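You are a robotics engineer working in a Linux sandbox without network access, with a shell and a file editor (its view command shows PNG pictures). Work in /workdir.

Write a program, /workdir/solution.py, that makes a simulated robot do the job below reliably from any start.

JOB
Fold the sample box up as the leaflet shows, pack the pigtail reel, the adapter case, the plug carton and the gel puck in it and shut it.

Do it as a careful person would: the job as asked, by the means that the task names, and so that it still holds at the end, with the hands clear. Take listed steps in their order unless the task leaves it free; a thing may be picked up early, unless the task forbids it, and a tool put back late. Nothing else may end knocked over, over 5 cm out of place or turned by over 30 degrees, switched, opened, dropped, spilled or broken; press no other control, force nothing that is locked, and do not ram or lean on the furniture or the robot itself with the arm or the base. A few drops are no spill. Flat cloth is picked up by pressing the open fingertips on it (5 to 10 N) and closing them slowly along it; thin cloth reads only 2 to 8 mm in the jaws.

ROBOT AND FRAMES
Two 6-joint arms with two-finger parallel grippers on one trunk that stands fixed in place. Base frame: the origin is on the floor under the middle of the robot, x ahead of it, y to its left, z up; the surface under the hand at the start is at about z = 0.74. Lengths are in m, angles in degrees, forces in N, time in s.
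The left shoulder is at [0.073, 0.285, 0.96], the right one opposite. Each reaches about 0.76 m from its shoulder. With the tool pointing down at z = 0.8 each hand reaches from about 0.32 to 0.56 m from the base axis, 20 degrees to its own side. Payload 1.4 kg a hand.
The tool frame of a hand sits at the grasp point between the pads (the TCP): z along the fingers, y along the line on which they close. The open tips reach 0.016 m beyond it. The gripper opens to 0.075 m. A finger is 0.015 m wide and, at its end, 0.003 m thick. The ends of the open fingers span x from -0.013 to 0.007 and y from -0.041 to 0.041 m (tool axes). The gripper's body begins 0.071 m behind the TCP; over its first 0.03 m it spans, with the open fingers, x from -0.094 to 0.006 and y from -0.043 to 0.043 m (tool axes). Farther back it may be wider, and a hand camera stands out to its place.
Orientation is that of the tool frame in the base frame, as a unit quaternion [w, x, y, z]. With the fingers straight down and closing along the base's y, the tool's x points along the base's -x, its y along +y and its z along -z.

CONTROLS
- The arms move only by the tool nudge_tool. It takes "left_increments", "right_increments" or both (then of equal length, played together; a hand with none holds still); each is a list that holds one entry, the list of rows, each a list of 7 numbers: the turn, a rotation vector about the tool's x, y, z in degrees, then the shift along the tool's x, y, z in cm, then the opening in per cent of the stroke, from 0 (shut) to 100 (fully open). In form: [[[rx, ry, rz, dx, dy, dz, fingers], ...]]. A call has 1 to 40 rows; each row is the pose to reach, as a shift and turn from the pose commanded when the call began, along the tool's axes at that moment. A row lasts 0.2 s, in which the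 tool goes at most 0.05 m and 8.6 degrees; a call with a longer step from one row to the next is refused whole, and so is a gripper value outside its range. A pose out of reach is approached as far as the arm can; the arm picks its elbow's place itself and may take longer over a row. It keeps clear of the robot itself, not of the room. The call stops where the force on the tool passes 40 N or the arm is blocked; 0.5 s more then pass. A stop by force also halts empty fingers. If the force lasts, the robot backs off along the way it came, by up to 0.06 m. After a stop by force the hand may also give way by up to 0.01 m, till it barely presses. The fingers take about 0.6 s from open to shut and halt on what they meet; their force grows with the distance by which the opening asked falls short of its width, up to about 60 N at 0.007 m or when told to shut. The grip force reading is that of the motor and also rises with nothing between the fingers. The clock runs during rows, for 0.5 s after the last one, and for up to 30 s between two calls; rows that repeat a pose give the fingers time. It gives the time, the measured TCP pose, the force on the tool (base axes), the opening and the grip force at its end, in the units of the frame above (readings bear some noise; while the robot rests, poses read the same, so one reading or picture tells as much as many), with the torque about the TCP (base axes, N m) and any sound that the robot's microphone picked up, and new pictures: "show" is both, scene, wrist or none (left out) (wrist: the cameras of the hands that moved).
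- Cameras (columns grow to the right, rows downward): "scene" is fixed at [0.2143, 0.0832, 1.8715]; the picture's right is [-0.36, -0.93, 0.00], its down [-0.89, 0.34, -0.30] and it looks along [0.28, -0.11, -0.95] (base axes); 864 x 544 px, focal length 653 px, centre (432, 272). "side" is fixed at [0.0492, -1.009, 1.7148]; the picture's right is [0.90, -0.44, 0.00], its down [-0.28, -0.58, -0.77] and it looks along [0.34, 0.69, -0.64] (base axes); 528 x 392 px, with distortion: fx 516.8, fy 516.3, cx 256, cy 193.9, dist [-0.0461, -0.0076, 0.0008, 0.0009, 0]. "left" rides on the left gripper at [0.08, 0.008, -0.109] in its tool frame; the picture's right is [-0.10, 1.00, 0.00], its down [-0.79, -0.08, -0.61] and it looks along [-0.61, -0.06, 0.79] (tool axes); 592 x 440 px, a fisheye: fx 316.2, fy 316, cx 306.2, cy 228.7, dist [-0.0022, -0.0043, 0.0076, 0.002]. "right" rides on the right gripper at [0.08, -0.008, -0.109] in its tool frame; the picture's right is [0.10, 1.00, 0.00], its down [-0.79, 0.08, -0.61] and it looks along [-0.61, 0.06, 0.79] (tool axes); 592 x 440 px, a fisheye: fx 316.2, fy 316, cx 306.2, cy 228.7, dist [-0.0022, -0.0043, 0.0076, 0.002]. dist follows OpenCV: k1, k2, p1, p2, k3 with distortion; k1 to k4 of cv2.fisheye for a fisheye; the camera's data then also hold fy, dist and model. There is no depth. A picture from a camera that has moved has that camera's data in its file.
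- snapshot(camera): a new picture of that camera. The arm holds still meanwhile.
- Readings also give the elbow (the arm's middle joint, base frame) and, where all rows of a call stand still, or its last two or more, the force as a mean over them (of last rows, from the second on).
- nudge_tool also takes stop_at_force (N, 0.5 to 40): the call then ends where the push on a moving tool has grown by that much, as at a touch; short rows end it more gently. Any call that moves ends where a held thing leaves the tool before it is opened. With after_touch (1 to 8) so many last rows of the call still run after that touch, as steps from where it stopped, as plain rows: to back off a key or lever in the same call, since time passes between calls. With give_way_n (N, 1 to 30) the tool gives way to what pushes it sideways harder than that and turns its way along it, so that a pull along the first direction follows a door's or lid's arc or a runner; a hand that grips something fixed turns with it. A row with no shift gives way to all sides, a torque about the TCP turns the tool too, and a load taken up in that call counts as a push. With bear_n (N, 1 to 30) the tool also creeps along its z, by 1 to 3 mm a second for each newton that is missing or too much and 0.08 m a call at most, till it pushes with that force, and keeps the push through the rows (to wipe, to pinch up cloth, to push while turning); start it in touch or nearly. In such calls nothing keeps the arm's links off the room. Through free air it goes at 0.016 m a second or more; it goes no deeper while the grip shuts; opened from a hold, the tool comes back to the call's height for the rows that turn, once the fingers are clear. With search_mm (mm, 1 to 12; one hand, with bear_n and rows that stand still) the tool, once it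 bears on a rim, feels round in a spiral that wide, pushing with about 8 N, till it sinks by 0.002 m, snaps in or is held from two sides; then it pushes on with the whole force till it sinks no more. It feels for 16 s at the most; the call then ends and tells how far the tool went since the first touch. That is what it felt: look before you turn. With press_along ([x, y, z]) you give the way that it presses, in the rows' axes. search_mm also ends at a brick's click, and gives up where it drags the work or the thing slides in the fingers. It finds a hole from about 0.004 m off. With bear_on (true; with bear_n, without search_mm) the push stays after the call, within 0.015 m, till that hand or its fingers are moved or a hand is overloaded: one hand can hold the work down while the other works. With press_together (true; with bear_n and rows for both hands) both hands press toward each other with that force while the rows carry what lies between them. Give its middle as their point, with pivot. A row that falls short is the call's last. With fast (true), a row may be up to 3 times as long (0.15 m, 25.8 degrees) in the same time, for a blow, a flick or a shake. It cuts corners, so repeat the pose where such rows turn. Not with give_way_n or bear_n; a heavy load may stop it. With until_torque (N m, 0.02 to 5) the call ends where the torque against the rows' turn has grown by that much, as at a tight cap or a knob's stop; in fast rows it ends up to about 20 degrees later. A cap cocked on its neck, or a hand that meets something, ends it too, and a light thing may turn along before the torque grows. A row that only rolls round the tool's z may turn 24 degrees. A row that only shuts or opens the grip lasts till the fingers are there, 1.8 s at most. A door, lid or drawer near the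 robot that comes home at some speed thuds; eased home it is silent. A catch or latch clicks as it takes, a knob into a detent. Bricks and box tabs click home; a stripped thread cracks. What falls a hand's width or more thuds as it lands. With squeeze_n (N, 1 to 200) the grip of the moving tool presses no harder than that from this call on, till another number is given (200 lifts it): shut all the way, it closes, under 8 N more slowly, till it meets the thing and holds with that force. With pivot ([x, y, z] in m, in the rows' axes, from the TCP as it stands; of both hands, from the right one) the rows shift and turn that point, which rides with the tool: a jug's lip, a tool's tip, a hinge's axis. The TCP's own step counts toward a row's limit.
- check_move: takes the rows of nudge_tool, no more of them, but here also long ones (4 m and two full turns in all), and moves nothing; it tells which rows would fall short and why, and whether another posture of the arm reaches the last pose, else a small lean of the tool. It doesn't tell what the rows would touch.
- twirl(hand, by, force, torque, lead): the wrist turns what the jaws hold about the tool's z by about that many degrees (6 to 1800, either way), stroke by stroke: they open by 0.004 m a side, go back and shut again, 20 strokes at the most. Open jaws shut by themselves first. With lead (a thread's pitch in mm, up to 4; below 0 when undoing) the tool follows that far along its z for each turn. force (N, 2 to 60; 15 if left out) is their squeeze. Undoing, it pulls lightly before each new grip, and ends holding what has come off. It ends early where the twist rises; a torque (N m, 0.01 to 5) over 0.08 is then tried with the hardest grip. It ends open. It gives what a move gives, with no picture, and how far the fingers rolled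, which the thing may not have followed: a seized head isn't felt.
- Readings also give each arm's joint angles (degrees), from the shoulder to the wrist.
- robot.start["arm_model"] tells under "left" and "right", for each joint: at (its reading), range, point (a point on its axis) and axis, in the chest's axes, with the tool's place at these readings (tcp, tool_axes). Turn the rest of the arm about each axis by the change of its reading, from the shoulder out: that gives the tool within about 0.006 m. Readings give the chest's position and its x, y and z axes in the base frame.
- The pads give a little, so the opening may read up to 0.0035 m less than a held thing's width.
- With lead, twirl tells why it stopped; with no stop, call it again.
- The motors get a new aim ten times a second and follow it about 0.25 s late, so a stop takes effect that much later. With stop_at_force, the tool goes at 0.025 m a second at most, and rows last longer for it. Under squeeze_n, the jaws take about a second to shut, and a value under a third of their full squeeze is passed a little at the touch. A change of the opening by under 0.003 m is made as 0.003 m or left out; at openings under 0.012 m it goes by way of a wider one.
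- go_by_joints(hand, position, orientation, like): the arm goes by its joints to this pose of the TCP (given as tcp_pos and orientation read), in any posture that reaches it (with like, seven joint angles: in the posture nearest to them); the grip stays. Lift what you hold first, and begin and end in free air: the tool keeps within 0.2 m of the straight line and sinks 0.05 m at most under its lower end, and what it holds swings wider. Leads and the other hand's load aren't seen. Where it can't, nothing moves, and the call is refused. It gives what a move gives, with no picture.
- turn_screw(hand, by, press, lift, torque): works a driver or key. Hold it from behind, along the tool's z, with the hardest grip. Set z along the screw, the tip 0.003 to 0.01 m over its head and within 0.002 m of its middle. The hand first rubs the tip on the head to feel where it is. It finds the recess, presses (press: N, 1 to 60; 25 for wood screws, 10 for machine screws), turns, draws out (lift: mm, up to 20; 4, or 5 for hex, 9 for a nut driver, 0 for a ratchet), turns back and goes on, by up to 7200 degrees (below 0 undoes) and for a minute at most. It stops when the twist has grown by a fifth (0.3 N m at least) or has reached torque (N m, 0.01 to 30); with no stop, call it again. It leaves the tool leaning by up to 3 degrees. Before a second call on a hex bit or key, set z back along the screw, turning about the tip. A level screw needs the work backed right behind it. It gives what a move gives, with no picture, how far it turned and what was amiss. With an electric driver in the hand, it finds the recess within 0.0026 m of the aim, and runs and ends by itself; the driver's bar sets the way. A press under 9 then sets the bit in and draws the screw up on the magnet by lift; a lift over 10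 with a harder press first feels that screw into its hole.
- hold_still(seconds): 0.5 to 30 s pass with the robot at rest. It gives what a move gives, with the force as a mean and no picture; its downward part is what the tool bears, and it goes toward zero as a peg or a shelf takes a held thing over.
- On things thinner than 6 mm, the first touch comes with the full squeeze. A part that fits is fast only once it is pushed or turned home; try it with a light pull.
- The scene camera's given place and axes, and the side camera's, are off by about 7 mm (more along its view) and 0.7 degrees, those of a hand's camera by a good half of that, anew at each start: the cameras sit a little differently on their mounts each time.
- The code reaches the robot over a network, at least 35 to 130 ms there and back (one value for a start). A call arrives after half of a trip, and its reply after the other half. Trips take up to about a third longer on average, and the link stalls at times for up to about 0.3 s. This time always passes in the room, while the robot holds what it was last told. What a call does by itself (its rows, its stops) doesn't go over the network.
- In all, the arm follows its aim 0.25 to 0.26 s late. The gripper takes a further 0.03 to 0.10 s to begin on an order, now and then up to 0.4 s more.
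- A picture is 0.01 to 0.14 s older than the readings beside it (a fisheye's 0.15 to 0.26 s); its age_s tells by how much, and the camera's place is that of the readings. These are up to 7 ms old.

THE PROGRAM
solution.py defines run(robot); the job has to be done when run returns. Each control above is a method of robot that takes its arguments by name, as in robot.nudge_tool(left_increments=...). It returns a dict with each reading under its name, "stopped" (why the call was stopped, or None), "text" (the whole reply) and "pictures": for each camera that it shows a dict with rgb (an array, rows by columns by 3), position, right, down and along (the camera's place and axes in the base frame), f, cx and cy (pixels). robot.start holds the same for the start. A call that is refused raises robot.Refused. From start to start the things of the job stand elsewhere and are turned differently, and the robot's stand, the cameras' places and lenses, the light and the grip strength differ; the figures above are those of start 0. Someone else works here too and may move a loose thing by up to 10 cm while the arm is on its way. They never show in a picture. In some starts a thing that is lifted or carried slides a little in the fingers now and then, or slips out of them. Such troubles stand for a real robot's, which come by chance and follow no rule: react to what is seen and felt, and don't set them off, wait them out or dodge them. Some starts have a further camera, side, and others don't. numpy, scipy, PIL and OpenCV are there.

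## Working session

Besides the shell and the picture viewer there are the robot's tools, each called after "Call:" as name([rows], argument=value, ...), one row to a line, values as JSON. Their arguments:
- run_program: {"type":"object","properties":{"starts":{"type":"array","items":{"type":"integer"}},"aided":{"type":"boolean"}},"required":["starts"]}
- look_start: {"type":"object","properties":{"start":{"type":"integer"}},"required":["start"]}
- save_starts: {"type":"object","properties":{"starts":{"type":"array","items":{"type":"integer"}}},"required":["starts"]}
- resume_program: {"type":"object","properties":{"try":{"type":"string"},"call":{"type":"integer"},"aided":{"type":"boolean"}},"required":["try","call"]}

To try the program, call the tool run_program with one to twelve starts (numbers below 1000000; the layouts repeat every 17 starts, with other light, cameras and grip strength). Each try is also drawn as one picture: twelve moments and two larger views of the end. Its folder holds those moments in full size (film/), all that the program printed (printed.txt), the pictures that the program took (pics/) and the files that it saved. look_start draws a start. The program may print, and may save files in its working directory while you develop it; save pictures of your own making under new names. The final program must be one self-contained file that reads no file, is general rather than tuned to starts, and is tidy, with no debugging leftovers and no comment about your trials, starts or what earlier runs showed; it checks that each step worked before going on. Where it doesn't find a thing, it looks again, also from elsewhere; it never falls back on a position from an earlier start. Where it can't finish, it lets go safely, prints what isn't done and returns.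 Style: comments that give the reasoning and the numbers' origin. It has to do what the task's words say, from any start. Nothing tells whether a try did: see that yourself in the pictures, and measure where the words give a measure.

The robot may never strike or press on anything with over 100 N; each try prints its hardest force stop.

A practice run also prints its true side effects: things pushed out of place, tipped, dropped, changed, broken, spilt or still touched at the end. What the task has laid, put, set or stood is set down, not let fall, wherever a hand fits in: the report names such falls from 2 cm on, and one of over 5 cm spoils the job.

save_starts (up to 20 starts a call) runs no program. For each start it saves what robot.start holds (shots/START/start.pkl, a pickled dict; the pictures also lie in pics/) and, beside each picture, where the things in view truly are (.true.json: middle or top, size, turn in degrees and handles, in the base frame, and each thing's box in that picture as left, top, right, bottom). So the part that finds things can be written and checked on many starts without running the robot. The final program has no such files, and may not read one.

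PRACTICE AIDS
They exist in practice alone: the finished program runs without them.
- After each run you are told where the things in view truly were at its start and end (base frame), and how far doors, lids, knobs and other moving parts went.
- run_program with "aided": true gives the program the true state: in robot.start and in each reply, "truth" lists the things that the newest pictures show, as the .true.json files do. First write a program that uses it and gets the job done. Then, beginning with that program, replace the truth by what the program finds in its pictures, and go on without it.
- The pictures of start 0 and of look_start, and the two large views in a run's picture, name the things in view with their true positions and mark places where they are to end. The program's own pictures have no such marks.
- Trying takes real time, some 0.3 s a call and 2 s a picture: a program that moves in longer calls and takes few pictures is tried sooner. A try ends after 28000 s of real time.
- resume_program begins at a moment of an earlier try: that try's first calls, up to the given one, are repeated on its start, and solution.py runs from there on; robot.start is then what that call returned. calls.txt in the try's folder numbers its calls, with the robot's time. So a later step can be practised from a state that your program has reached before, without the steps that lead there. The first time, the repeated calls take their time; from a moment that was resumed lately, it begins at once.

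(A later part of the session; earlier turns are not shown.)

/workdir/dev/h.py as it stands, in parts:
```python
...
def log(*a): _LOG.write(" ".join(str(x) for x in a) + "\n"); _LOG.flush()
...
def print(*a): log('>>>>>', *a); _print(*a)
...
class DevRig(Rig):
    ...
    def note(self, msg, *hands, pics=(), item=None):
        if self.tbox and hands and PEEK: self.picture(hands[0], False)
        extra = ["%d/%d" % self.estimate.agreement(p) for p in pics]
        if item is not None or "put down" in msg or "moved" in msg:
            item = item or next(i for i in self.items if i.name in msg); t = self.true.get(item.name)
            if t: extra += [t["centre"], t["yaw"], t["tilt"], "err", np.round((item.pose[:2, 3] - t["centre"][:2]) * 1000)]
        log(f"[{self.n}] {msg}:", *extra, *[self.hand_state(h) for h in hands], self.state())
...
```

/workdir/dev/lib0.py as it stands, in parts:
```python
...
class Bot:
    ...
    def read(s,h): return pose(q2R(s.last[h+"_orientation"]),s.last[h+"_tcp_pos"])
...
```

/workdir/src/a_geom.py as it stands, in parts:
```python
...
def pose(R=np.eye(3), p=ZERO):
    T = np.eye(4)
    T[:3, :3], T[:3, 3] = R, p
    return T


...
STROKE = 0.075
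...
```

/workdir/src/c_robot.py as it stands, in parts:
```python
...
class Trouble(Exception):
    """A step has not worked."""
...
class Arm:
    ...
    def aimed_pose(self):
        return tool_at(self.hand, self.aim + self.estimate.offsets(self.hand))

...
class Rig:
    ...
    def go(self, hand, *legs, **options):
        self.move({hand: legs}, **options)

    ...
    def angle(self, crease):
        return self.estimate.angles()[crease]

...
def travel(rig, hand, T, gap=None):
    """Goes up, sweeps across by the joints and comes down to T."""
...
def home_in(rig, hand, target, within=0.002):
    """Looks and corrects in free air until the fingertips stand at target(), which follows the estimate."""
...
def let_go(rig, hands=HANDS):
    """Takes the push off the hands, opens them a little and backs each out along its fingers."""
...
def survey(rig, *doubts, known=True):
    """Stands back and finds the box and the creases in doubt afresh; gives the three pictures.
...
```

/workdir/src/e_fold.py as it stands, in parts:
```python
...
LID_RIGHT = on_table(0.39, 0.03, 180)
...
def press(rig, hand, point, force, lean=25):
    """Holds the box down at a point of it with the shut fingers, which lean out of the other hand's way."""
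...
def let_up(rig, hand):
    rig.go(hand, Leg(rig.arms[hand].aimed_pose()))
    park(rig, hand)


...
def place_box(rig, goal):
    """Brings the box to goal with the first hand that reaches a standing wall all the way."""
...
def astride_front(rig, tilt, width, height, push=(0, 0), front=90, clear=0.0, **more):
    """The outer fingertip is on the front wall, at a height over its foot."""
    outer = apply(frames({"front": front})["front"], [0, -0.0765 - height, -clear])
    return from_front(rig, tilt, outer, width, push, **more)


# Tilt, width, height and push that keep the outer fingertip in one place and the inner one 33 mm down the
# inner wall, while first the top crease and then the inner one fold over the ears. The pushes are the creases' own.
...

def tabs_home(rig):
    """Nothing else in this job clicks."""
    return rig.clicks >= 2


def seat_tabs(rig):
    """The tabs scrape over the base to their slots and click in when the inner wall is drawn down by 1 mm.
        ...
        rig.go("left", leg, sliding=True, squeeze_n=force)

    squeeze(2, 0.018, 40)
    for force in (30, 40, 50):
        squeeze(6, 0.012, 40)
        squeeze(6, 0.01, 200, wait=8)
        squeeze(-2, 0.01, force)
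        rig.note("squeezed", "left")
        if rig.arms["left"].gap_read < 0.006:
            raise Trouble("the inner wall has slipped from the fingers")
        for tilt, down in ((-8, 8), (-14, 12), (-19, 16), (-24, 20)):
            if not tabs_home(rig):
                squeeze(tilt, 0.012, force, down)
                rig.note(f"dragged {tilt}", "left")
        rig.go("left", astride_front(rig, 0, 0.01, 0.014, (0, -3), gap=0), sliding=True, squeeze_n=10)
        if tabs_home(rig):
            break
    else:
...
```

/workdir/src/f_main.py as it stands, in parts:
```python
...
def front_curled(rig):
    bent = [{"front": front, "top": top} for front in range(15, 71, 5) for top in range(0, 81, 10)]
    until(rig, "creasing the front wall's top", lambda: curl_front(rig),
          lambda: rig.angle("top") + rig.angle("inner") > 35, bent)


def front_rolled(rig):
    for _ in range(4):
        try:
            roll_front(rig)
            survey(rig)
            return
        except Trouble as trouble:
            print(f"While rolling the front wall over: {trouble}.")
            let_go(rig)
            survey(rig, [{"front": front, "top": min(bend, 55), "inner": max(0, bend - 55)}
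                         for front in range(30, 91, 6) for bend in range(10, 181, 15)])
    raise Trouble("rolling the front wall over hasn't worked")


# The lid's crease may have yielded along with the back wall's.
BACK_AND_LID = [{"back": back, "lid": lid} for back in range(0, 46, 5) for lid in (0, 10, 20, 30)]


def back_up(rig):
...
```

```bash
cd /workdir && for r in 077_start5 077_start3; do echo "## $r"; grep "=== mark" runs/$r/log.txt | tr '\n' ';'; echo; ./rl $r 24; done; for r in 077_start4 077_start6; do echo "## $r"; ./rl $r 14; done
```

```text
## 077_start5
=== mark clear_table call 41 t=74;=== mark lay_out call 97 t=140;=== mark sides_up call 226 t=301;=== mark ears_in call 365 t=491;=== mark front_up call 407 t=558;=== mark front_curled call 427 t=588;
[399] held: l tip[  6 -72  32] g2.4/55 F[ 1 -1  2] front=92 top=2 S+=82 S-=81
[406] survey: 316/2 266/1 295/0 front=51 top=1 S+=82
[419] held: l tip[   0 -103   37] g2.6/28 F[0 0 5] front=53 top=78 inner=6
[426] survey: 310/3 301/1 284/0 front=46 top=44 inner=2
[440] roll 66: l tip[  4 -64  52] g74.7/1 F[ 0 -5  0] front=82
[442] roll 66: l tip[  2 -77  45] g57.0/15 F[  4 -10   2] front=51 top=78 inner=8
[444] roll 55: l tip[  2 -69  44] g55.8/11 F[ 1 -9  1] front=58 top=82
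[446] roll 45: l tip[  1 -64  41] g54.7/10 F[ 1 -5  3] front=65 top=85
[449] roll 33: l tip[  1 -64  30] g49.3/1 F[ 0 -1  0] front=59 top=51 inner=40 S+=85 S-=83
[451] roll 23: l tip[  2 -71  19] g45.4/16 F[ 1 -4  4] front=52 top=47 inner=65
[453] roll 13: l tip[  2 -69  18] g44.8/23 F[ 2 -4  7] front=60 top=43 inner=70
[455] roll 4: l tip[  3 -66  17] g44.8/24 F[ 1 -5  7] front=68 inner=71
[457] roll -2: l tip[  3 -61  18] g44.8/23 F[ 2 -4  3] front=78 top=37
[462] squeezed: l tip[  2 -67  17] g41.9/29 F[ 3 -2  2] front=72 top=16 inner=97
[464] dragged -8: l tip[  2 -69  14] g41.9/29 F[ 3 -2  8] front=74 top=21 S+=86 S-=88
[466] dragged -14: l tip[  3 -70  12] g41.9/28 F[ 2 -3 11] top=26 S-=90
[468] dragged -19: l tip[  3 -71  10] g41.8/29 F[ 3 -4 14] front=77 top=29 inner=98 S+=90
[470] dragged -24: l tip[  3 -72   9] g41.8/28 F[ 1 -4 18] top=32
[475] squeezed: l tip[  2 -65  12] g40.0/33 F[ 2 -2  0]  t1 front=76 top=10 inner=110 S+=88 S-=88
[477] dragged -8: l tip[  2 -67   7] g39.8/33 F[ 2 -2  4] front=79 top=15 S+=89 S-=89
[479] dragged -14: l tip[  3 -69   5] g39.8/33 F[ 1 -4  7] front=80 top=19
[481] dragged -19: l tip[  2 -68   5] g40.2/34 F[ 6 -8 13] front=84 S+=87 S-=87
[483] dragged -24: l tip[  3 -67   6] g40.6/33 F[ 6 -8 18] front=87 inner=108 S-=85
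[488] squeezed: l tip[  2 -61  12] g37.9/49 F[ 3 -1  1]  t2 front=81 top=2 inner=118 back=2 S-=87
## 077_start3
=== mark clear_table call 48 t=77;=== mark lay_out call 101 t=141;=== mark sides_up call 230 t=310;=== mark ears_in call 346 t=481;=== mark front_up call 416 t=589;=== mark front_curled call 436 t=620;=== mark front_rolled call 710 t=930;=== mark back_up call 733 t=967;=== mark edges_in call 811 t=1095;=== mark pack_items call 886 t=1229;=== mark lid_shut call 961 t=1324;
>>>>> While folding the front wall up: the left hand hasn't got the card.
[388] survey: 309/3 264/1 297/1 S+=85 S-=76
[408] held: l tip[  6 -74  36] g2.3/52 F[ 0 -2  4] front=91 top=2 S+=83
[415] survey: 302/5 261/2 289/1 front=50 top=1 S+=83
[428] held: l tip[  -2 -104   41] g2.5/27 F[ 0 -1  7] front=54 top=76 inner=6 S+=82
[435] survey: 358/6 204/3 289/1 front=45 top=43 inner=2
[452] roll 66: l tip[  3 -63  52] g74.7/2 F[ 1 -4  0] front=83 S-=74
[454] roll 66: l tip[  3 -65  67] g54.5/4 F[ 3 -6  6] front=92 top=19 inner=-5
[456] roll 55: l tip[  2 -59  65] g54.7/5 F[ 2 -7  4] top=28 inner=-2
[458] roll 45: l tip[  2 -56  61] g54.7/5 F[ 2 -6  8] top=38 inner=-0
[461] roll 33: l tip[  2 -53  60] g48.8/9 F[ 3 -5 13] front=95 top=43
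[463] roll 23: l tip[  2 -50  55] g48.3/24 F[ 3 -4 19] top=50 inner=3 S+=79
[465] roll 13: l tip[  2 -48  51] g48.3/24 F[ 3 -5 20] top=56 inner=7 S-=75
[467] roll 4: l tip[  2 -47  48] g48.1/22 F[ 3 -4 20] inner=10
[469] roll -2: l tip[  2 -47  46] g47.6/25 F[ 2 -4 17] top=60
>>>>> While rolling the front wall over: the inner wall doesn't get past the ears.
[483] survey: 355/4 257/0 273/0 front=55 top=42 inner=-0
[496] roll 66: l tip[  4 -62  51] g75.0/2 F[ 0 -4  1] front=84
[500] roll 66: l tip[  1 -75  38] g53.1/8 F[ 3 -8  2] front=38 top=89 inner=10
[502] roll 55: l tip[  1 -67  39] g54.3/10 F[-1 -5 -3] front=50 top=88
[505] roll 45: l tip[  1 -62  36] g54.3/3 F[-1 -3  0] front=56 top=68 inner=3 S+=81
[508] roll 33: l tip[  1 -63  28] g48.1/46 F[ 0 -1 -1] front=54 top=79 inner=9
[510] roll 23: l tip[  2 -60  24] g48.1/26 F[ 3 -2  6] front=62
[512] roll 13: l tip[  2 -58  22] g48.1/26 F[ 4 -2  7] front=71 top=80 S-=77
## 077_start4
[446] held: l tip[  4 -74  37] g2.4/52 F[ 2 -1  4] front=91 top=4 S+=81 S-=81
[455] survey: 327/4 291/1 284/0 front=50 S+=81 S-=81
[471] held: l tip[   0 -105   38] g2.4/27 F[ 1 -1  5] front=50 top=82 inner=6
[480] survey: 390/9 278/9 296/1 front=46
[491] roll 66: l tip[  3 -63  53] g74.8/1 F[ 0 -5  0] front=84 S+=79
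[493] roll 66: l tip[ -2 -66  47] g55.4/1 F[ 1 -3  1] front=89
[495] roll 55: l tip[ -1 -60  51] g55.4/1 F[ 0 -5 -1]
[497] roll 45: l tip[ -2 -57  46] g55.2/0 F[ 1 -3  2] front=92 top=52 inner=10 S+=81
[499] roll 33: l tip[ -1 -58  41] g49.1/0 F[ 1 -4  5] front=92 top=61 inner=18 S+=83 S-=84
[501] roll 23: l tip[ -1 -58  33] g44.2/0 F[ 1 -4  8] top=78 S+=88 S-=88
[503] roll 13: l tip[  0 -57  20] g39.8/2 F[ 1 -2  5] top=98 inner=25 S+=90 S-=90
[505] roll 4: l tip[  0 -60  17] g31.2/3 F[ 1 -4  6] inner=42
[508] roll -2: l tip[  0 -62  15] g25.5/5 F[ 2 -6  3] inner=53
[513] squeezed: l tip[ -1 -71  16] g8.8/31 F[ 2 -4  1] top=71 inner=109 S+=88 S-=88
## 077_start6
[389] held: l tip[  6 -73  32] g2.2/55 F[ 2 -1  3] front=93 S+=80 S-=79
[396] survey: 275/0 312/1 284/0 front=52 S+=80
[409] held: l tip[   0 -106   36] g2.5/27 F[ 1 -2  5] front=48 top=84 inner=6
[416] survey: 328/6 301/2 292/0 front=48 top=47 inner=2
[430] roll 66: l tip[  2 -63  55] g74.7/1 F[ 0 -4  0] front=85 top=46
[432] roll 66: l tip[  0 -67  48] g56.1/1 F[ 1 -3  1] front=88
[434] roll 55: l tip[ -4 -61  53] g53.3/1 F[ 0 -5  0] front=92
[436] roll 45: l tip[ -3 -58  50] g53.0/0 F[ 0 -4  2] top=48 inner=10 S-=80
[438] roll 33: l tip[ -3 -57  44] g49.0/0 F[ 0 -3  5] top=63 inner=12 S+=83 S-=83
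[440] roll 23: l tip[ -3 -58  38] g45.0/0 F[ 1 -5 12] front=91 inner=26
[442] roll 13: l tip[ -2 -58  31] g41.2/0 F[ 1 -2  6] top=94 inner=29 S+=90 S-=90
[444] roll 4: l tip[  0 -59  14] g32.2/3 F[ 1 -2  4] top=98 inner=44
[447] roll -2: l tip[  1 -61  13] g26.0/4 F[ 2 -6  3] inner=56
[452] squeezed: l tip[  0 -70  13] g8.7/27 F[ 0 -3  0] top=74 inner=106
```

```bash
cd /workdir && sed -n 1,140p src/b_vision.py
```

```text
# ---------------------------------------------------------------- cameras

def camera_pose(pic):
    return pose(np.c_[pic["right"], pic["down"], pic["along"]], pic["position"])


def project(pic, P):
    """Pixels of points given in the camera's frame."""
    x, y, z = P[..., 0], P[..., 1], P[..., 2]
    if pic.get("model") == "fisheye":
        r = np.hypot(x, y) + 1e-12
        t = np.arctan2(r, z)
        scale = t * np.polyval([*pic["dist"][::-1], 1], t * t) / r
        a, b = x * scale, y * scale
    else:
        a, b = x / np.maximum(z, 1e-6), y / np.maximum(z, 1e-6)
        if "dist" in pic:
            k1, k2, p1, p2, k3 = pic["dist"]
            r2 = a * a + b * b
            scale = np.polyval([k3, k2, k1, 1], r2)
            a, b = (a * scale + 2 * p1 * a * b + p2 * (r2 + 2 * a * a),
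                    b * scale + p1 * (r2 + 2 * b * b) + 2 * p2 * a * b)
    return np.stack([pic["f"] * a + pic["cx"], pic.get("fy", pic["f"]) * b + pic["cy"]], -1)


def sample(image, pixels, outside=0):
    """Image values between pixels; the first pixel's middle is at (0.5, 0.5)."""
    q = np.clip(pixels - 0.5, -9, 9999).astype(np.float32)
    return cv2.remap(image, q[..., 0], q[..., 1], cv2.INTER_LINEAR, borderValue=[outside] * 3)


def colours(pic):
    """Log red/green, log blue/green and log brightness, each less the mat's.

    Measuring against the teal mat takes out every camera's own cast and exposure."""
    if "colours" not in pic:
        log = np.log(pic["rgb"].astype(np.float32) + 12)
        c = np.dstack([log[..., 0] - log[..., 1], log[..., 2] - log[..., 1], log.mean(2)])
        mat = np.array([-0.36, 0.01, 4.95], np.float32)
        for reach in (0.16, 0.07):
            near = (abs(c[..., 0] - mat[0]) < reach) & (abs(c[..., 1] - mat[1]) < 0.7 * reach)
            if near.sum() > 500:
                mat = np.median(c[near], 0)
        pic["colours"] = c - mat
    return pic["colours"]


def evidence(pic):
    """1 where the picture shows brown card, -1 where it shows the mat, 0 where it shows anything else.

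    The black fingers reflect brown light too, but are darker than card in the shade."""
    if "evidence" not in pic:
        a, b, light = np.moveaxis(colours(pic), -1, 0)
        card = (a > 0.42) & (a < 0.75) & (b < -0.14) & (b > -0.5) & (light > -0.65)
        pic["evidence"] = np.float32(card) - (np.hypot(a, b) < 0.12)
    return pic["evidence"]


def nudged(T, x):
    """A pose changed by three turns (degrees) and three shifts (mm) along its own axes."""
    return T @ pose(turn(x[:3]), x[3:6] / 1000)


def solve(residual, x, spread, scales, weight=1.0):
    """One robust Gauss-Newton step, with a prior of the given spread about zero."""
    r = residual(x)
    J = np.array([(residual(x + 0.01 * e) - r) / 0.01 for e in np.eye(len(x))]).T
    prior, step = 1 / np.asarray(spread, float) ** 2, np.zeros(len(x))
    for scale in scales:
        w = weight / (1 + ((r + J @ step) / scale) ** 2) / max(1.0, scale) ** 2
        step = -np.linalg.solve(J.T @ (J * w[:, None]) + np.diag(prior), J.T @ (w * r) + prior * x)
    return x + step


def steepest(profile, s):
    """Where each row of values rises most, between the positions s."""
    g = np.maximum(np.diff(profile, axis=1), 0) ** 2
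    return (g * (s[..., 1:] + s[..., :-1]) / 2).sum(1) / (g.sum(1) + 1e-9)


def fit_mount(pic, M, gap):
    """The hand camera's true pose in the tool frame, from its given pose M and the fingers' outline.

    The mounts are some 4 mm off, more than the card is thick. The outline (mm) runs up a finger's
    back, over its 2.75 mm end and down the flared side of its pad."""
    points, along = [], []
    for s in (-1, 1):
        corners = np.array([[6, 6.3, -4.7], [6, 2.75, 15.3], [6, 0, 15.3], [-5, 0, 15.3], [-22, 0, -4.7]])
        corners = (corners / 1000 + gap / 2 * Y) * [1, s, 1]
        stops = np.linspace(0.05, 0.85, 9), np.linspace(0.4, 0.6, 5), (0.3, 0.5, 0.7), np.linspace(0.15, 0.9, 7)
        for a, b, ts in zip(corners, corners[1:], stops):
            points += [a + (b - a) * t for t in ts]
            along += [s * unit(b - a)] * len(ts)
    points, half = np.array(points), len(points) // 2
    uv = project(pic, apply(inv(M), points))
    t = project(pic, apply(inv(M), points + 0.001 * np.array(along))) - uv
    normal = np.c_[-t[:, 1], t[:, 0]] / np.linalg.norm(t, axis=1)[:, None]
    grey = cv2.GaussianBlur(pic["rgb"].astype(np.float32).sum(2), (0, 0), 0.7)
    log = np.log(grey + 30)
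    shifts = np.mgrid[-24:25, -24:25].reshape(2, -1).T[:, None]
    score = np.clip(sample(log, uv + shifts + 2 * normal) - sample(log, uv + shifts - 2 * normal), -0.5, 0.5)
    uv[:half] += shifts[score[:, :half].sum(1).argmax()]
    uv[half:] += shifts[score[:, half:].sum(1).argmax()]
    s = np.arange(-3.5, 3.51, 0.5)
    profile = sample(grey, uv[:, None] + normal[:, None] * s[:, None])
    seen, clear = uv + normal * steepest(profile, s)[:, None], profile[:, -1] > 1.3 * profile[:, 0]

    def residual(x):
        return ((project(pic, apply(inv(nudged(M, x)), points)) - seen) * normal).sum(1)

    x = np.zeros(6)
    for scale in (20, 3, 1, 0.5, 0.4):
        x = solve(residual, x, [0.3] * 3 + [3] * 3, [scale], 4.0 * clear)
    return nudged(M, x)


# ---------------------------------------------------------------- the box
# Box frame: on the table under the base's middle, x along the long side, y towards the lid.
# The panels' outlines (mm) were measured in pictures of the flat blank.

CARD = 0.003


def make_panels():
    """name: (parent, a point on its crease, the crease's axis, outline in the flat blank)."""
    def mirrored(outline):
        return [(-x, y) for x, y in outline][::-1]

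    def whole(half):
        return half + mirrored(half)

    P = {"base": ("", (0, 0), (0, 0), whole([(91.5, -76.5), (91.5, 76.5)]))}
    P["front"] = ("base", (0, -76.5), (-1, 0), whole([(93, -121.7), (93, -76.5)]))
    P["top"] = ("front", (0, -121.7), (-1, 0), whole([(88.6, -128.4), (88.6, -121.7)]))
    P["inner"] = ("top", (0, -128.4), (-1, 0), whole(
        [(33, -171.2), (34.5, -174.1), (66.1, -174.1), (67.6, -171.2), (85.8, -171.2), (88.6, -128.4)]))
    P["back"] = ("base", (0, 76.5), (1, 0), whole([(91.4, 76.5), (91.4, 121.3)]))
    P["lid"] = ("back", (0, 121.3), (1, 0), whole([(87, 121.3), (87, 264.5)]))
```

```bash
cd /workdir && python3 - <<'E'
import re
p='src/e_fold.py'; s=open(p).read()
a=s.index("# Tilt, width, height and push that keep"); b=s.index("def tabs_home")
new='''# Tilt, width, height and push that keep the inner fingertip some 30 mm down the inner wall, while first the
# top crease and then the inner one fold over the ears. The pushes are the creases' own.
ROLL = ((58, 0.047, 0.031, (5, -1)), (46, 0.048, 0.028, (4, -4)), (34, 0.046, 0.025, (3, -6)),
        (23, 0.043, 0.022, (2, -8)), (13, 0.04, 0.018, (2, -9)), (4, 0.033, 0.015, (3, -7)), (-2, 0.026, 0.014, (4, -3)))


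def roll_front(rig):
    """With the jaws wide open, one finger first stands the front wall up.

    They close with the hand lying so flat and high that the other one passes 0.01 m over the inner wall's edge."""
    def before():
        return astride_front(rig, 62, STROKE, 0.036, front=min(60, rig.angle("front")), clear=0.012).pose

    place_box(rig, LID_RIGHT)
    press(rig, "right", (0, 0.06), 22, 35)
    travel(rig, "left", before(), STROKE)
    home_in(rig, "left", before, 0.003)
    rig.go("left", astride_front(rig, 62, STROKE, 0.036, (3, 3), front=65))
    rig.note("roll touch", "left")
    rig.go("left", astride_front(rig, 64, STROKE, 0.036, (6, 3), front=80),
           astride_front(rig, 66, STROKE, 0.035, (7, 2), wait=2))
    rig.note("roll stand", "left")
    rig.go("left", *[astride_front(rig, 66, width, 0.034, (7, 0)) for width in (0.068, 0.061, 0.054, 0.047)],
           sliding=True, squeeze_n=25)
    rig.note("roll close", "left")
    for stage in ROLL:
        rig.go("left", astride_front(rig, *stage, wait=2), sliding=True, squeeze_n=25)
        rig.note(f"roll {stage[0]}", "left")
        if rig.reply["left_finger_force"] > 13:
            raise Trouble("a finger has met the inner wall's edge")
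    if rig.arms["left"].pose()[2, 3] - rig.arms["left"].aimed_pose()[2, 3] > 0.014:
        raise Trouble("the inner wall doesn't get past the ears")
    seat_tabs(rig)
    let_up(rig, "right")


'''
s=s[:a]+new+s[b:]
s=s.replace('''        if rig.arms["left"].gap_read < 0.006:
            raise Trouble("the inner wall has slipped from the fingers")''','''        if not 0.006 < rig.arms["left"].gap_read < 0.015:
            raise Trouble("the two walls don't lie flat between the fingers")''')
open(p,'w').write(s)
E
cat dev/g3.py; ./mk g3; echo "077_start5 front_curled" > resume.txt; ls runs/077_start5 | head -30 | tr '\n' ' '
```

```text
def seat_tabs(rig):
    def squeeze(tilt, width, height, force, down=1, wait=4):
        leg = astride_front(rig, tilt, width, height, (2, -down), gap=0, wait=wait)
        rig.go("left", leg, sliding=True, squeeze_n=force)
        rig.picture("left", False); t = rig.true
        log(f"  sq tilt {tilt} h {height} N {force} down {down}: front {t['front']} top {t['top']} inner {t['inner']} t{rig.tbox['tilt']} clicks {rig.clicks}", rig.hand_state("left"))
        if rig.clicks >= 2: raise SystemExit
    try:
        h = 0.014
        squeeze(2, 0.018, h, 40); squeeze(6, 0.012, h, 40); squeeze(6, 0.01, h, 200, wait=8)
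        squeeze(-2, 0.01, h, 30)
        squeeze(-8, 0.01, h, 30, 8); squeeze(-14, 0.01, h, 30, 12); squeeze(-14, 0.01, h, 30, 20)
        squeeze(0, 0.01, h, 30, 8); squeeze(0, 0.01, h, 5, 1)
        squeeze(0, 0.01, 0.034, 5, -2); squeeze(0, 0.01, 0.034, 15, 1); squeeze(0, 0.01, 0.034, 15, 16); squeeze(0, 0.01, 0.034, 15, 26)
    except SystemExit: pass
    raise KeyError("end")
STAGES = STAGES[:7]
calls.txt ck_clear_table.pkl ck_ears_in.pkl ck_front_curled.pkl ck_front_up.pkl ck_lay_out.pkl ck_sides_up.pkl film film.png log.txt p003.pkl p005.pkl p006.pkl p007.pkl p010.pkl p013.pkl p018.pkl p021.pkl p024.pkl p029.pkl p032.pkl p035.pkl p040.pkl p044.pkl p046.pkl p047.pkl p051.pkl p053.pkl p056.pkl p069.pkl 
```

Call:
resume_program(try="077_start5", call=427, aided=true)

```text
start 5: the program ran to its end; ended at 630 s after 43 calls; force stops 0; side effects: wb box is still touched; wb box front is still touched; wb box inner is still touched; picture: runs/078_start5/film.png
truly, at the start (base frame, m): sample box middle [0.412, 0.194, 0.741], turned -144.0 degrees; pigtail reel middle [0.535, 0.427, 0.75], turned 171.0 degrees; sample box inside top [0.413, 0.193, 0.743], turned -144.0 degrees; adapter case middle [0.53, -0.156, 0.75], turned 7.0 degrees; plug carton middle [0.399, 0.443, 0.749], turned 179.0 degrees; gel puck middle [0.505, -0.258, 0.749], turned -139.0 degrees; sample box front wall middle [0.353, 0.275, 0.741], turned to -0.0 degrees (shut 90.0, open 0.0); sample box wall top middle [0.338, 0.295, 0.741], turned to -0.0 degrees (shut 90.0, open 0.0); sample box inner wall middle [0.323, 0.316, 0.741], turned to 0.0 degrees (shut 90.0, open 0.0); sample box right front ear middle [0.259, 0.209, 0.741], turned to -0.0 degrees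 (shut 90.0, open 0.0); sample box right side middle [0.319, 0.127, 0.741], turned to 0.0 degrees (shut 90.0, open 0.0); sample box left front ear middle [0.444, 0.344, 0.741], turned to -0.0 degrees (shut 90.0, open 0.0); sample box left side middle [0.504, 0.262, 0.741], turned to 0.0 degrees (shut 90.0, open 0.0); sample box back wall middle [0.47, 0.114, 0.741], turned to -0.0 degrees (shut 90.0, open 0.0); sample box right back ear middle [0.378, 0.047, 0.741], turned to 0.0 degrees (shut 90.0, open 0.0); sample box left back ear middle [0.562, 0.182, 0.741], turned to 0.0 degrees (shut 90.0, open 0.0)
truly, at the end (base frame, m): sample box middle [0.389, 0.029, 0.741], turned 180.0 degrees; pigtail reel middle [0.298, 0.406, 0.75], turned 64.0 degrees; sample box inside top [0.389, 0.027, 0.743], turned 180.0 degrees; adapter case middle [0.447, -0.43, 0.75], turned 0.0 degrees; plug carton middle [0.399, 0.443, 0.749], turned 179.0 degrees; gel puck middle [0.361, -0.43, 0.749], turned -49.0 degrees; sample box inner wall middle [0.39, 0.098, 0.765], turned to 100.7 degrees (shut 90.0, open 0.0); sample box front wall middle [0.39, 0.105, 0.764], turned to 90.6 degrees (shut 90.0, open 0.0); sample box wall top middle [0.39, 0.101, 0.787], turned to 79.8 degrees (shut 90.0, open 0.0); sample box back wall middle [0.389, -0.071, 0.741], turned to 0.0 degrees (shut 90.0, open 0.0); sample box left front ear middle [0.453, 0.101, 0.765], turned to 90.0 degrees (shut 90.0, open 0.0); sample box right front ear middle [0.326, 0.102, 0.765], turned to 90.0 degrees (shut 90.0, open 0.0); sample box right back ear middle [0.322, -0.048, 0.764], turned to 81.6 degrees (shut 90.0, open 0.0); sample box left back ear middle [0.456, -0.049, 0.764], turned to 81.1 degrees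 (shut 90.0, open 0.0); sample box left side middle [0.481, 0.028, 0.764], turned to 88.7 degrees (shut 90.0, open 0.0); sample box right side middle [0.297, 0.029, 0.764], turned to 88.7 degrees (shut 90.0, open 0.0)
truly, parts that move: sample box front wall turns from 90 (shut) to 0 (open) degrees: -0 at the start, -0.1 to 93 on the way, 90.6 at the end; sample box wall top turns from 90 (shut) to 0 (open) degrees: -0 at the start, -0 to 98 on the way, 79.8 at the end; sample box inner wall turns from 90 (shut) to 0 (open) degrees: 0 at the start, 0 to 108.6 on the way, 100.7 at the end; sample box right front ear turns from 90 (shut) to 0 (open) degrees: -0 at the start, -21.5 to 141.1 on the way, 90 at the end; sample box right side turns from 90 (shut) to 0 (open) degrees: 0 at the start, 0 to 143.8 on the way, 88.7 at the end; sample box left front ear turns from 90 (shut) to 0 (open) degrees: -0 at the start, -14.9 to 142.1 on the way, 90 at the end; sample box left side turns from 90 (shut) to 0 (open) degrees: 0 at the start, 0 to 141.6 on the way, 88.7 at the end; sample box back wall turns from 90 (shut) to 0 (open) degrees: -0 at the start, -5.4 to 2.7 on the way, 0 at the end
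```

```bash
cd /workdir && echo 'STAGES = STAGES[:7]' > dev/g3.py; cat > rl2 <<'E'
#!/bin/bash
# rl2 RUN [lines]: the roll's log with misses
grep "\] roll\|squeezed\|dragged\|>>>\|click" /workdir/runs/$1/log.txt | grep -v "held thing" | sed -E 's/box [0-9. -]+ y-?[0-9]+ t0 //; s/ e\[[^]]*\]-?[0-9]+//; s/(miss\[[^]]*\])\[[^]]*\]/\1/; s/(=-?[0-9]+)\/-?[0-9]+/\1/g; s/ [ES][-+]+=[0-9]+//g; s/box [0-9. -]+ y-?[0-9]+//; s/  +/ /g; s/\[ /[/g' | cut -c1-110 | head -${2:-30}
E
chmod +x rl2; ./rl2 078_start5 12
```

```text
[439] roll touch: l tip[3 -72 71] miss[2 3 4] g74.7/1 F[-1 -2 -3] front=74
[441] roll stand: l tip[1 -60 77] miss[1 2 6] g74.9/1 F[0 -8 1] front=93 top=42
[443] roll close: l tip[0 -67 60] miss[0 2 3] g47.0/1 F[1 -5 1]
[445] roll 58: l tip[0 -64 54] miss[0 2 1] g47.0/1 F[-1 -3 -1]
[447] roll 46: l tip[0 -61 49] miss[0 1 2] g46.9/0 F[0 -5 2] top=50 inner=9
[449] roll 34: l tip[0 -60 44] miss[0 -1 5] g47.0/0 F[0 -3 4] top=60 inner=13
[451] roll 23: l tip[0 -60 39] miss[0 -2 7] g43.0/0 F[1 -4 10] front=91 top=63 inner=27
[453] roll 13: l tip[1 -57 19] miss[1 1 -5] g40.3/2 F[0 -2 3] top=93 inner=33
[455] roll 4: l tip[1 -59 15] miss[1 3 -3] g33.3/3 F[2 -3 5] top=98 inner=41
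[458] roll -2: l tip[1 -62 14] miss[1 3 -1] g25.8/4 F[1 -4 1] inner=54
 sq tilt 2 h 0.014 N 40 down 1: front 88.6 top 82.0 inner 83.6 t0 clicks 0 l tip[0 -67 16] miss[0 2 0] g16.6/3
 sq tilt 6 h 0.014 N 40 down 1: front 89.4 top 70.3 inner 104.4 t0 clicks 0 l tip[0 -70 16] miss[0 2 0] g11.5/
```

```bash
cd /workdir && python3 - <<'E'
p='src/e_fold.py'; s=open(p).read()
s=s.replace("62, STROKE, 0.036, front=min","62, STROKE, 0.033, front=min").replace("62, STROKE, 0.036, (3, 3), front=65","62, STROKE, 0.033, (3, 2), front=65")
s=s.replace("64, STROKE, 0.036, (6, 3), front=80","64, STROKE, 0.033, (5, 2), front=80").replace("66, STROKE, 0.035, (7, 2), wait=2","66, STROKE, 0.033, (6, 1), wait=2")
s=s.replace("66, width, 0.034, (7, 0))","66, width, 0.033, (6, 0))")
open(p,'w').write(s)
E
./mk g3; echo "077_start3 front_curled" > resume.txt
```

```text
(no output)
```

Call:
resume_program(try="077_start3", call=436, aided=true)

```text
start 3: the program ran to its end; ended at 682 s after 57 calls; force stops 0; side effects: none; picture: runs/079_start3/film.png
truly, at the start (base frame, m): sample box middle [0.437, -0.002, 0.741], turned -111.0 degrees; pigtail reel middle [0.441, 0.243, 0.75], turned 174.0 degrees; sample box inside top [0.439, -0.002, 0.743], turned -111.0 degrees; adapter case middle [0.431, -0.383, 0.75], turned -8.0 degrees; plug carton middle [0.508, 0.404, 0.749], turned -147.0 degrees; gel puck middle [0.651, -0.26, 0.749], turned 160.0 degrees; sample box right front ear middle [0.301, -0.071, 0.741], turned to -0.0 degrees (shut 90.0, open 0.0); sample box right side middle [0.396, -0.108, 0.741], turned to 0.0 degrees (shut 90.0, open 0.0); sample box front wall middle [0.344, 0.034, 0.741], turned to -0.0 degrees (shut 90.0, open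 0.0); sample box wall top middle [0.32, 0.043, 0.741], turned to -0.0 degrees (shut 90.0, open 0.0); sample box right back ear middle [0.488, -0.143, 0.741], turned to 0.0 degrees (shut 90.0, open 0.0); sample box inner wall middle [0.297, 0.052, 0.741], turned to 0.0 degrees (shut 90.0, open 0.0); sample box back wall middle [0.53, -0.037, 0.741], turned to -0.0 degrees (shut 90.0, open 0.0); sample box right lid wing middle [0.583, -0.169, 0.741], turned to 0.0 degrees (shut 90.0, open 0.0); sample box left front ear middle [0.383, 0.141, 0.741], turned to -0.0 degrees (shut 90.0, open 0.0); sample box left side middle [0.478, 0.105, 0.741], turned to 0.0 degrees (shut 90.0, open 0.0)
truly, at the end (base frame, m): sample box middle [0.387, 0.015, 0.742], turned 178.0 degrees; pigtail reel middle [0.364, 0.423, 0.75], turned -151.0 degrees; sample box inside top [0.387, 0.013, 0.743], turned 178.0 degrees; adapter case middle [0.355, -0.431, 0.75], turned 0.0 degrees; plug carton middle [0.508, 0.404, 0.749], turned -147.0 degrees; gel puck middle [0.459, -0.431, 0.749], turned 144.0 degrees; sample box lid flap middle [0.379, -0.268, 0.742], turned to 0.4 degrees (shut 90.0, open 0.0); sample box right lid wing middle [0.277, -0.179, 0.742], turned to 0.4 degrees (shut 90.0, open 0.0); sample box lid middle [0.381, -0.179, 0.742], turned to -0.0 degrees (shut 90.0, open 0.0); sample box wall top middle [0.389, 0.088, 0.787], turned to 80.5 degrees (shut 90.0, open 0.0); sample box right front ear middle [0.325, 0.09, 0.765], turned to 89.6 degrees (shut 90.0, open 0.0); sample box front wall middle [0.389, 0.091, 0.764], turned to 89.4 degrees (shut 90.0, open 0.0); sample box left lid wing middle [0.485, -0.184, 0.742], turned to 0.4 degrees (shut 90.0, open 0.0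); sample box inner wall middle [0.388, 0.084, 0.765], turned to 98.4 degrees (shut 90.0, open 0.0); sample box left front ear middle [0.452, 0.086, 0.765], turned to 89.6 degrees (shut 90.0, open 0.0); sample box back wall middle [0.384, -0.085, 0.742], turned to 0.0 degrees (shut 90.0, open 0.0)
truly, parts that move: sample box right front ear turns from 90 (shut) to 0 (open) degrees: -0 at the start, -28.3 to 141.1 on the way, 89.6 at the end; sample box right side turns from 90 (shut) to 0 (open) degrees: 0 at the start, 0 to 146.9 on the way, 88.8 at the end; sample box front wall turns from 90 (shut) to 0 (open) degrees: -0 at the start, -3.7 to 92.9 on the way, 89.4 at the end; sample box wall top turns from 90 (shut) to 0 (open) degrees: -0 at the start, -1.8 to 97.3 on the way, 80.5 at the end; sample box right back ear turns from 90 (shut) to 0 (open) degrees: 0 at the start, -32.7 to 141.7 on the way, 81.7 at the end; sample box inner wall turns from 90 (shut) to 0 (open) degrees: 0 at the start, -1.3 to 109.1 on the way, 98.4 at the end; sample box back wall turns from 90 (shut) to 0 (open) degrees: -0 at the start, -5.3 to 2.8 on the way, 0 at the end; sample box right lid wing turns from 90 (shut) to 0 (open) degrees: 0 at the start, 0 to 0.4 on the way, 0.4 at the end
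```

```bash
cd /workdir && ./rl2 $(ls runs | tail -1) 16
```

```text
[455] roll touch: l tip[-2 -72 70] miss[-2 2 6] g74.7/1 F[-2 -2 -2] front=73
[457] roll stand: l tip[-2 -61 73] miss[-2 2 4] g74.7/1 F[1 -5 1] front=92 top=40
[459] roll close: l tip[-3 -66 59] miss[-3 3 2] g46.7/1 F[1 -5 1]
[461] roll 58: l tip[-2 -64 55] miss[-2 2 3] g46.7/1 F[0 -3 0] front=91
[463] roll 46: l tip[-2 -60 49] miss[-2 1 2] g46.7/1 F[0 -3 3] front=92 top=52 inner=8
[465] roll 34: l tip[-2 -61 46] miss[-2 -2 6] g46.7/0 F[1 -6 7] top=55 inner=17
[467] roll 23: l tip[-1 -60 38] miss[-1 -2 7] g42.6/0 F[2 -6 11] front=91 top=62 inner=31
[469] roll 13: l tip[0 -59 18] miss[0 0 -6] g39.8/1 F[1 -1 5] top=88 inner=41
[471] roll 4: l tip[0 -61 14] miss[0 0 -4] g32.7/2 F[3 -3 5] front=88 top=97 inner=46
[474] roll -2: l tip[0 -65 12] miss[0 0 -3] g26.0/5 F[1 -5 3] front=89 inner=58
[479] squeezed: l tip[0 -73 13] miss[0 0 -2] g8.7/28 F[1 -5 0] top=74 inner=106
[481] dragged -8: l tip[0 -74 12] miss[0 -2 -2] g10.3/32 F[3 -9 7] top=78 inner=103
[482] !! None ['heard: click, click']
[483] dragged -14: l tip[0 -75 11] miss[0 -2 -3] g13.6/32 F[3 -10 13] top=81 inner=100
```

```bash
cd /workdir && python3 - <<'E'
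p='src/e_fold.py'; s=open(p).read()
a=s.index("def roll_front"); b=s.index("def tabs_home")
t=s[a:b].replace("0.033","0.031").replace('''    rig.note("roll touch", "left")
    rig.go("left", astride_front(rig, 64''','''    rig.go("left", astride_front(rig, 64''')
t=t.replace('''    rig.go("left", astride_front(rig, 62, STROKE, 0.031, (3, 2), front=65))
    rig.go("left", astride_front(rig, 64, STROKE, 0.031, (5, 2), front=80),
           astride_front(rig, 66, STROKE, 0.031, (6, 1), wait=2))
''','''    rig.go("left", astride_front(rig, 62, STROKE, 0.031, (3, 2), front=65, wait=2),
           astride_front(rig, 64, STROKE, 0.031, (5, 2), front=80), astride_front(rig, 66, STROKE, 0.031, (6, 1), wait=2))
''')
s=s[:a]+t+s[b:]
s=s.replace("ROLL = ((58, 0.047, 0.031,","ROLL = ((58, 0.048, 0.03,")
open(p,'w').write(s)
p='src/f_main.py'; s=open(p).read()
a=s.index("def front_rolled"); b=s.index("# The lid's crease may")
s=s[:a]+'''def front_rolled(rig):
    """The two creases at the wall's top lie so close together that only their sum shows from afar."""
    summed = [{"front": front, "top": min(bend, 55), "inner": max(0, bend - 55)}
              for front in range(30, 91, 6) for bend in range(10, 181, 15)]
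    for _ in range(4):
        front_curled(rig)
        try:
            roll_front(rig)
            survey(rig)
            return
        except Trouble as trouble:
            print(f"While rolling the front wall over: {trouble}.")
            let_go(rig)
            survey(rig, summed, [{"top": top, "inner": inner} for top in range(10, 71, 10) for inner in range(0, 91, 10)])
    raise Trouble("rolling the front wall over hasn't worked")


'''+s[b:]
open(p,'w').write(s)
E
./mk; sed -n '/^def roll_front/,/^def tabs_home/p' src/e_fold.py
```

```text
def roll_front(rig):
    """With the jaws wide open, one finger first stands the front wall up.

    They close with the hand lying so flat and high that the other one passes 0.01 m over the inner wall's edge."""
    def before():
        return astride_front(rig, 62, STROKE, 0.031, front=min(60, rig.angle("front")), clear=0.012).pose

    place_box(rig, LID_RIGHT)
    press(rig, "right", (0, 0.06), 22, 35)
    travel(rig, "left", before(), STROKE)
    home_in(rig, "left", before, 0.003)
    rig.go("left", astride_front(rig, 62, STROKE, 0.031, (3, 2), front=65, wait=2),
           astride_front(rig, 64, STROKE, 0.031, (5, 2), front=80), astride_front(rig, 66, STROKE, 0.031, (6, 1), wait=2))
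    rig.note("roll stand", "left")
    rig.go("left", *[astride_front(rig, 66, width, 0.031, (6, 0)) for width in (0.068, 0.061, 0.054, 0.047)],
           sliding=True, squeeze_n=25)
    rig.note("roll close", "left")
    for stage in ROLL:
        rig.go("left", astride_front(rig, *stage, wait=2), sliding=True, squeeze_n=25)
        rig.note(f"roll {stage[0]}", "left")
        if rig.reply["left_finger_force"] > 13:
            raise Trouble("a finger has met the inner wall's edge")
    if rig.arms["left"].pose()[2, 3] - rig.arms["left"].aimed_pose()[2, 3] > 0.014:
        raise Trouble("the inner wall doesn't get past the ears")
    seat_tabs(rig)
    let_up(rig, "right")


def tabs_home(rig):
```

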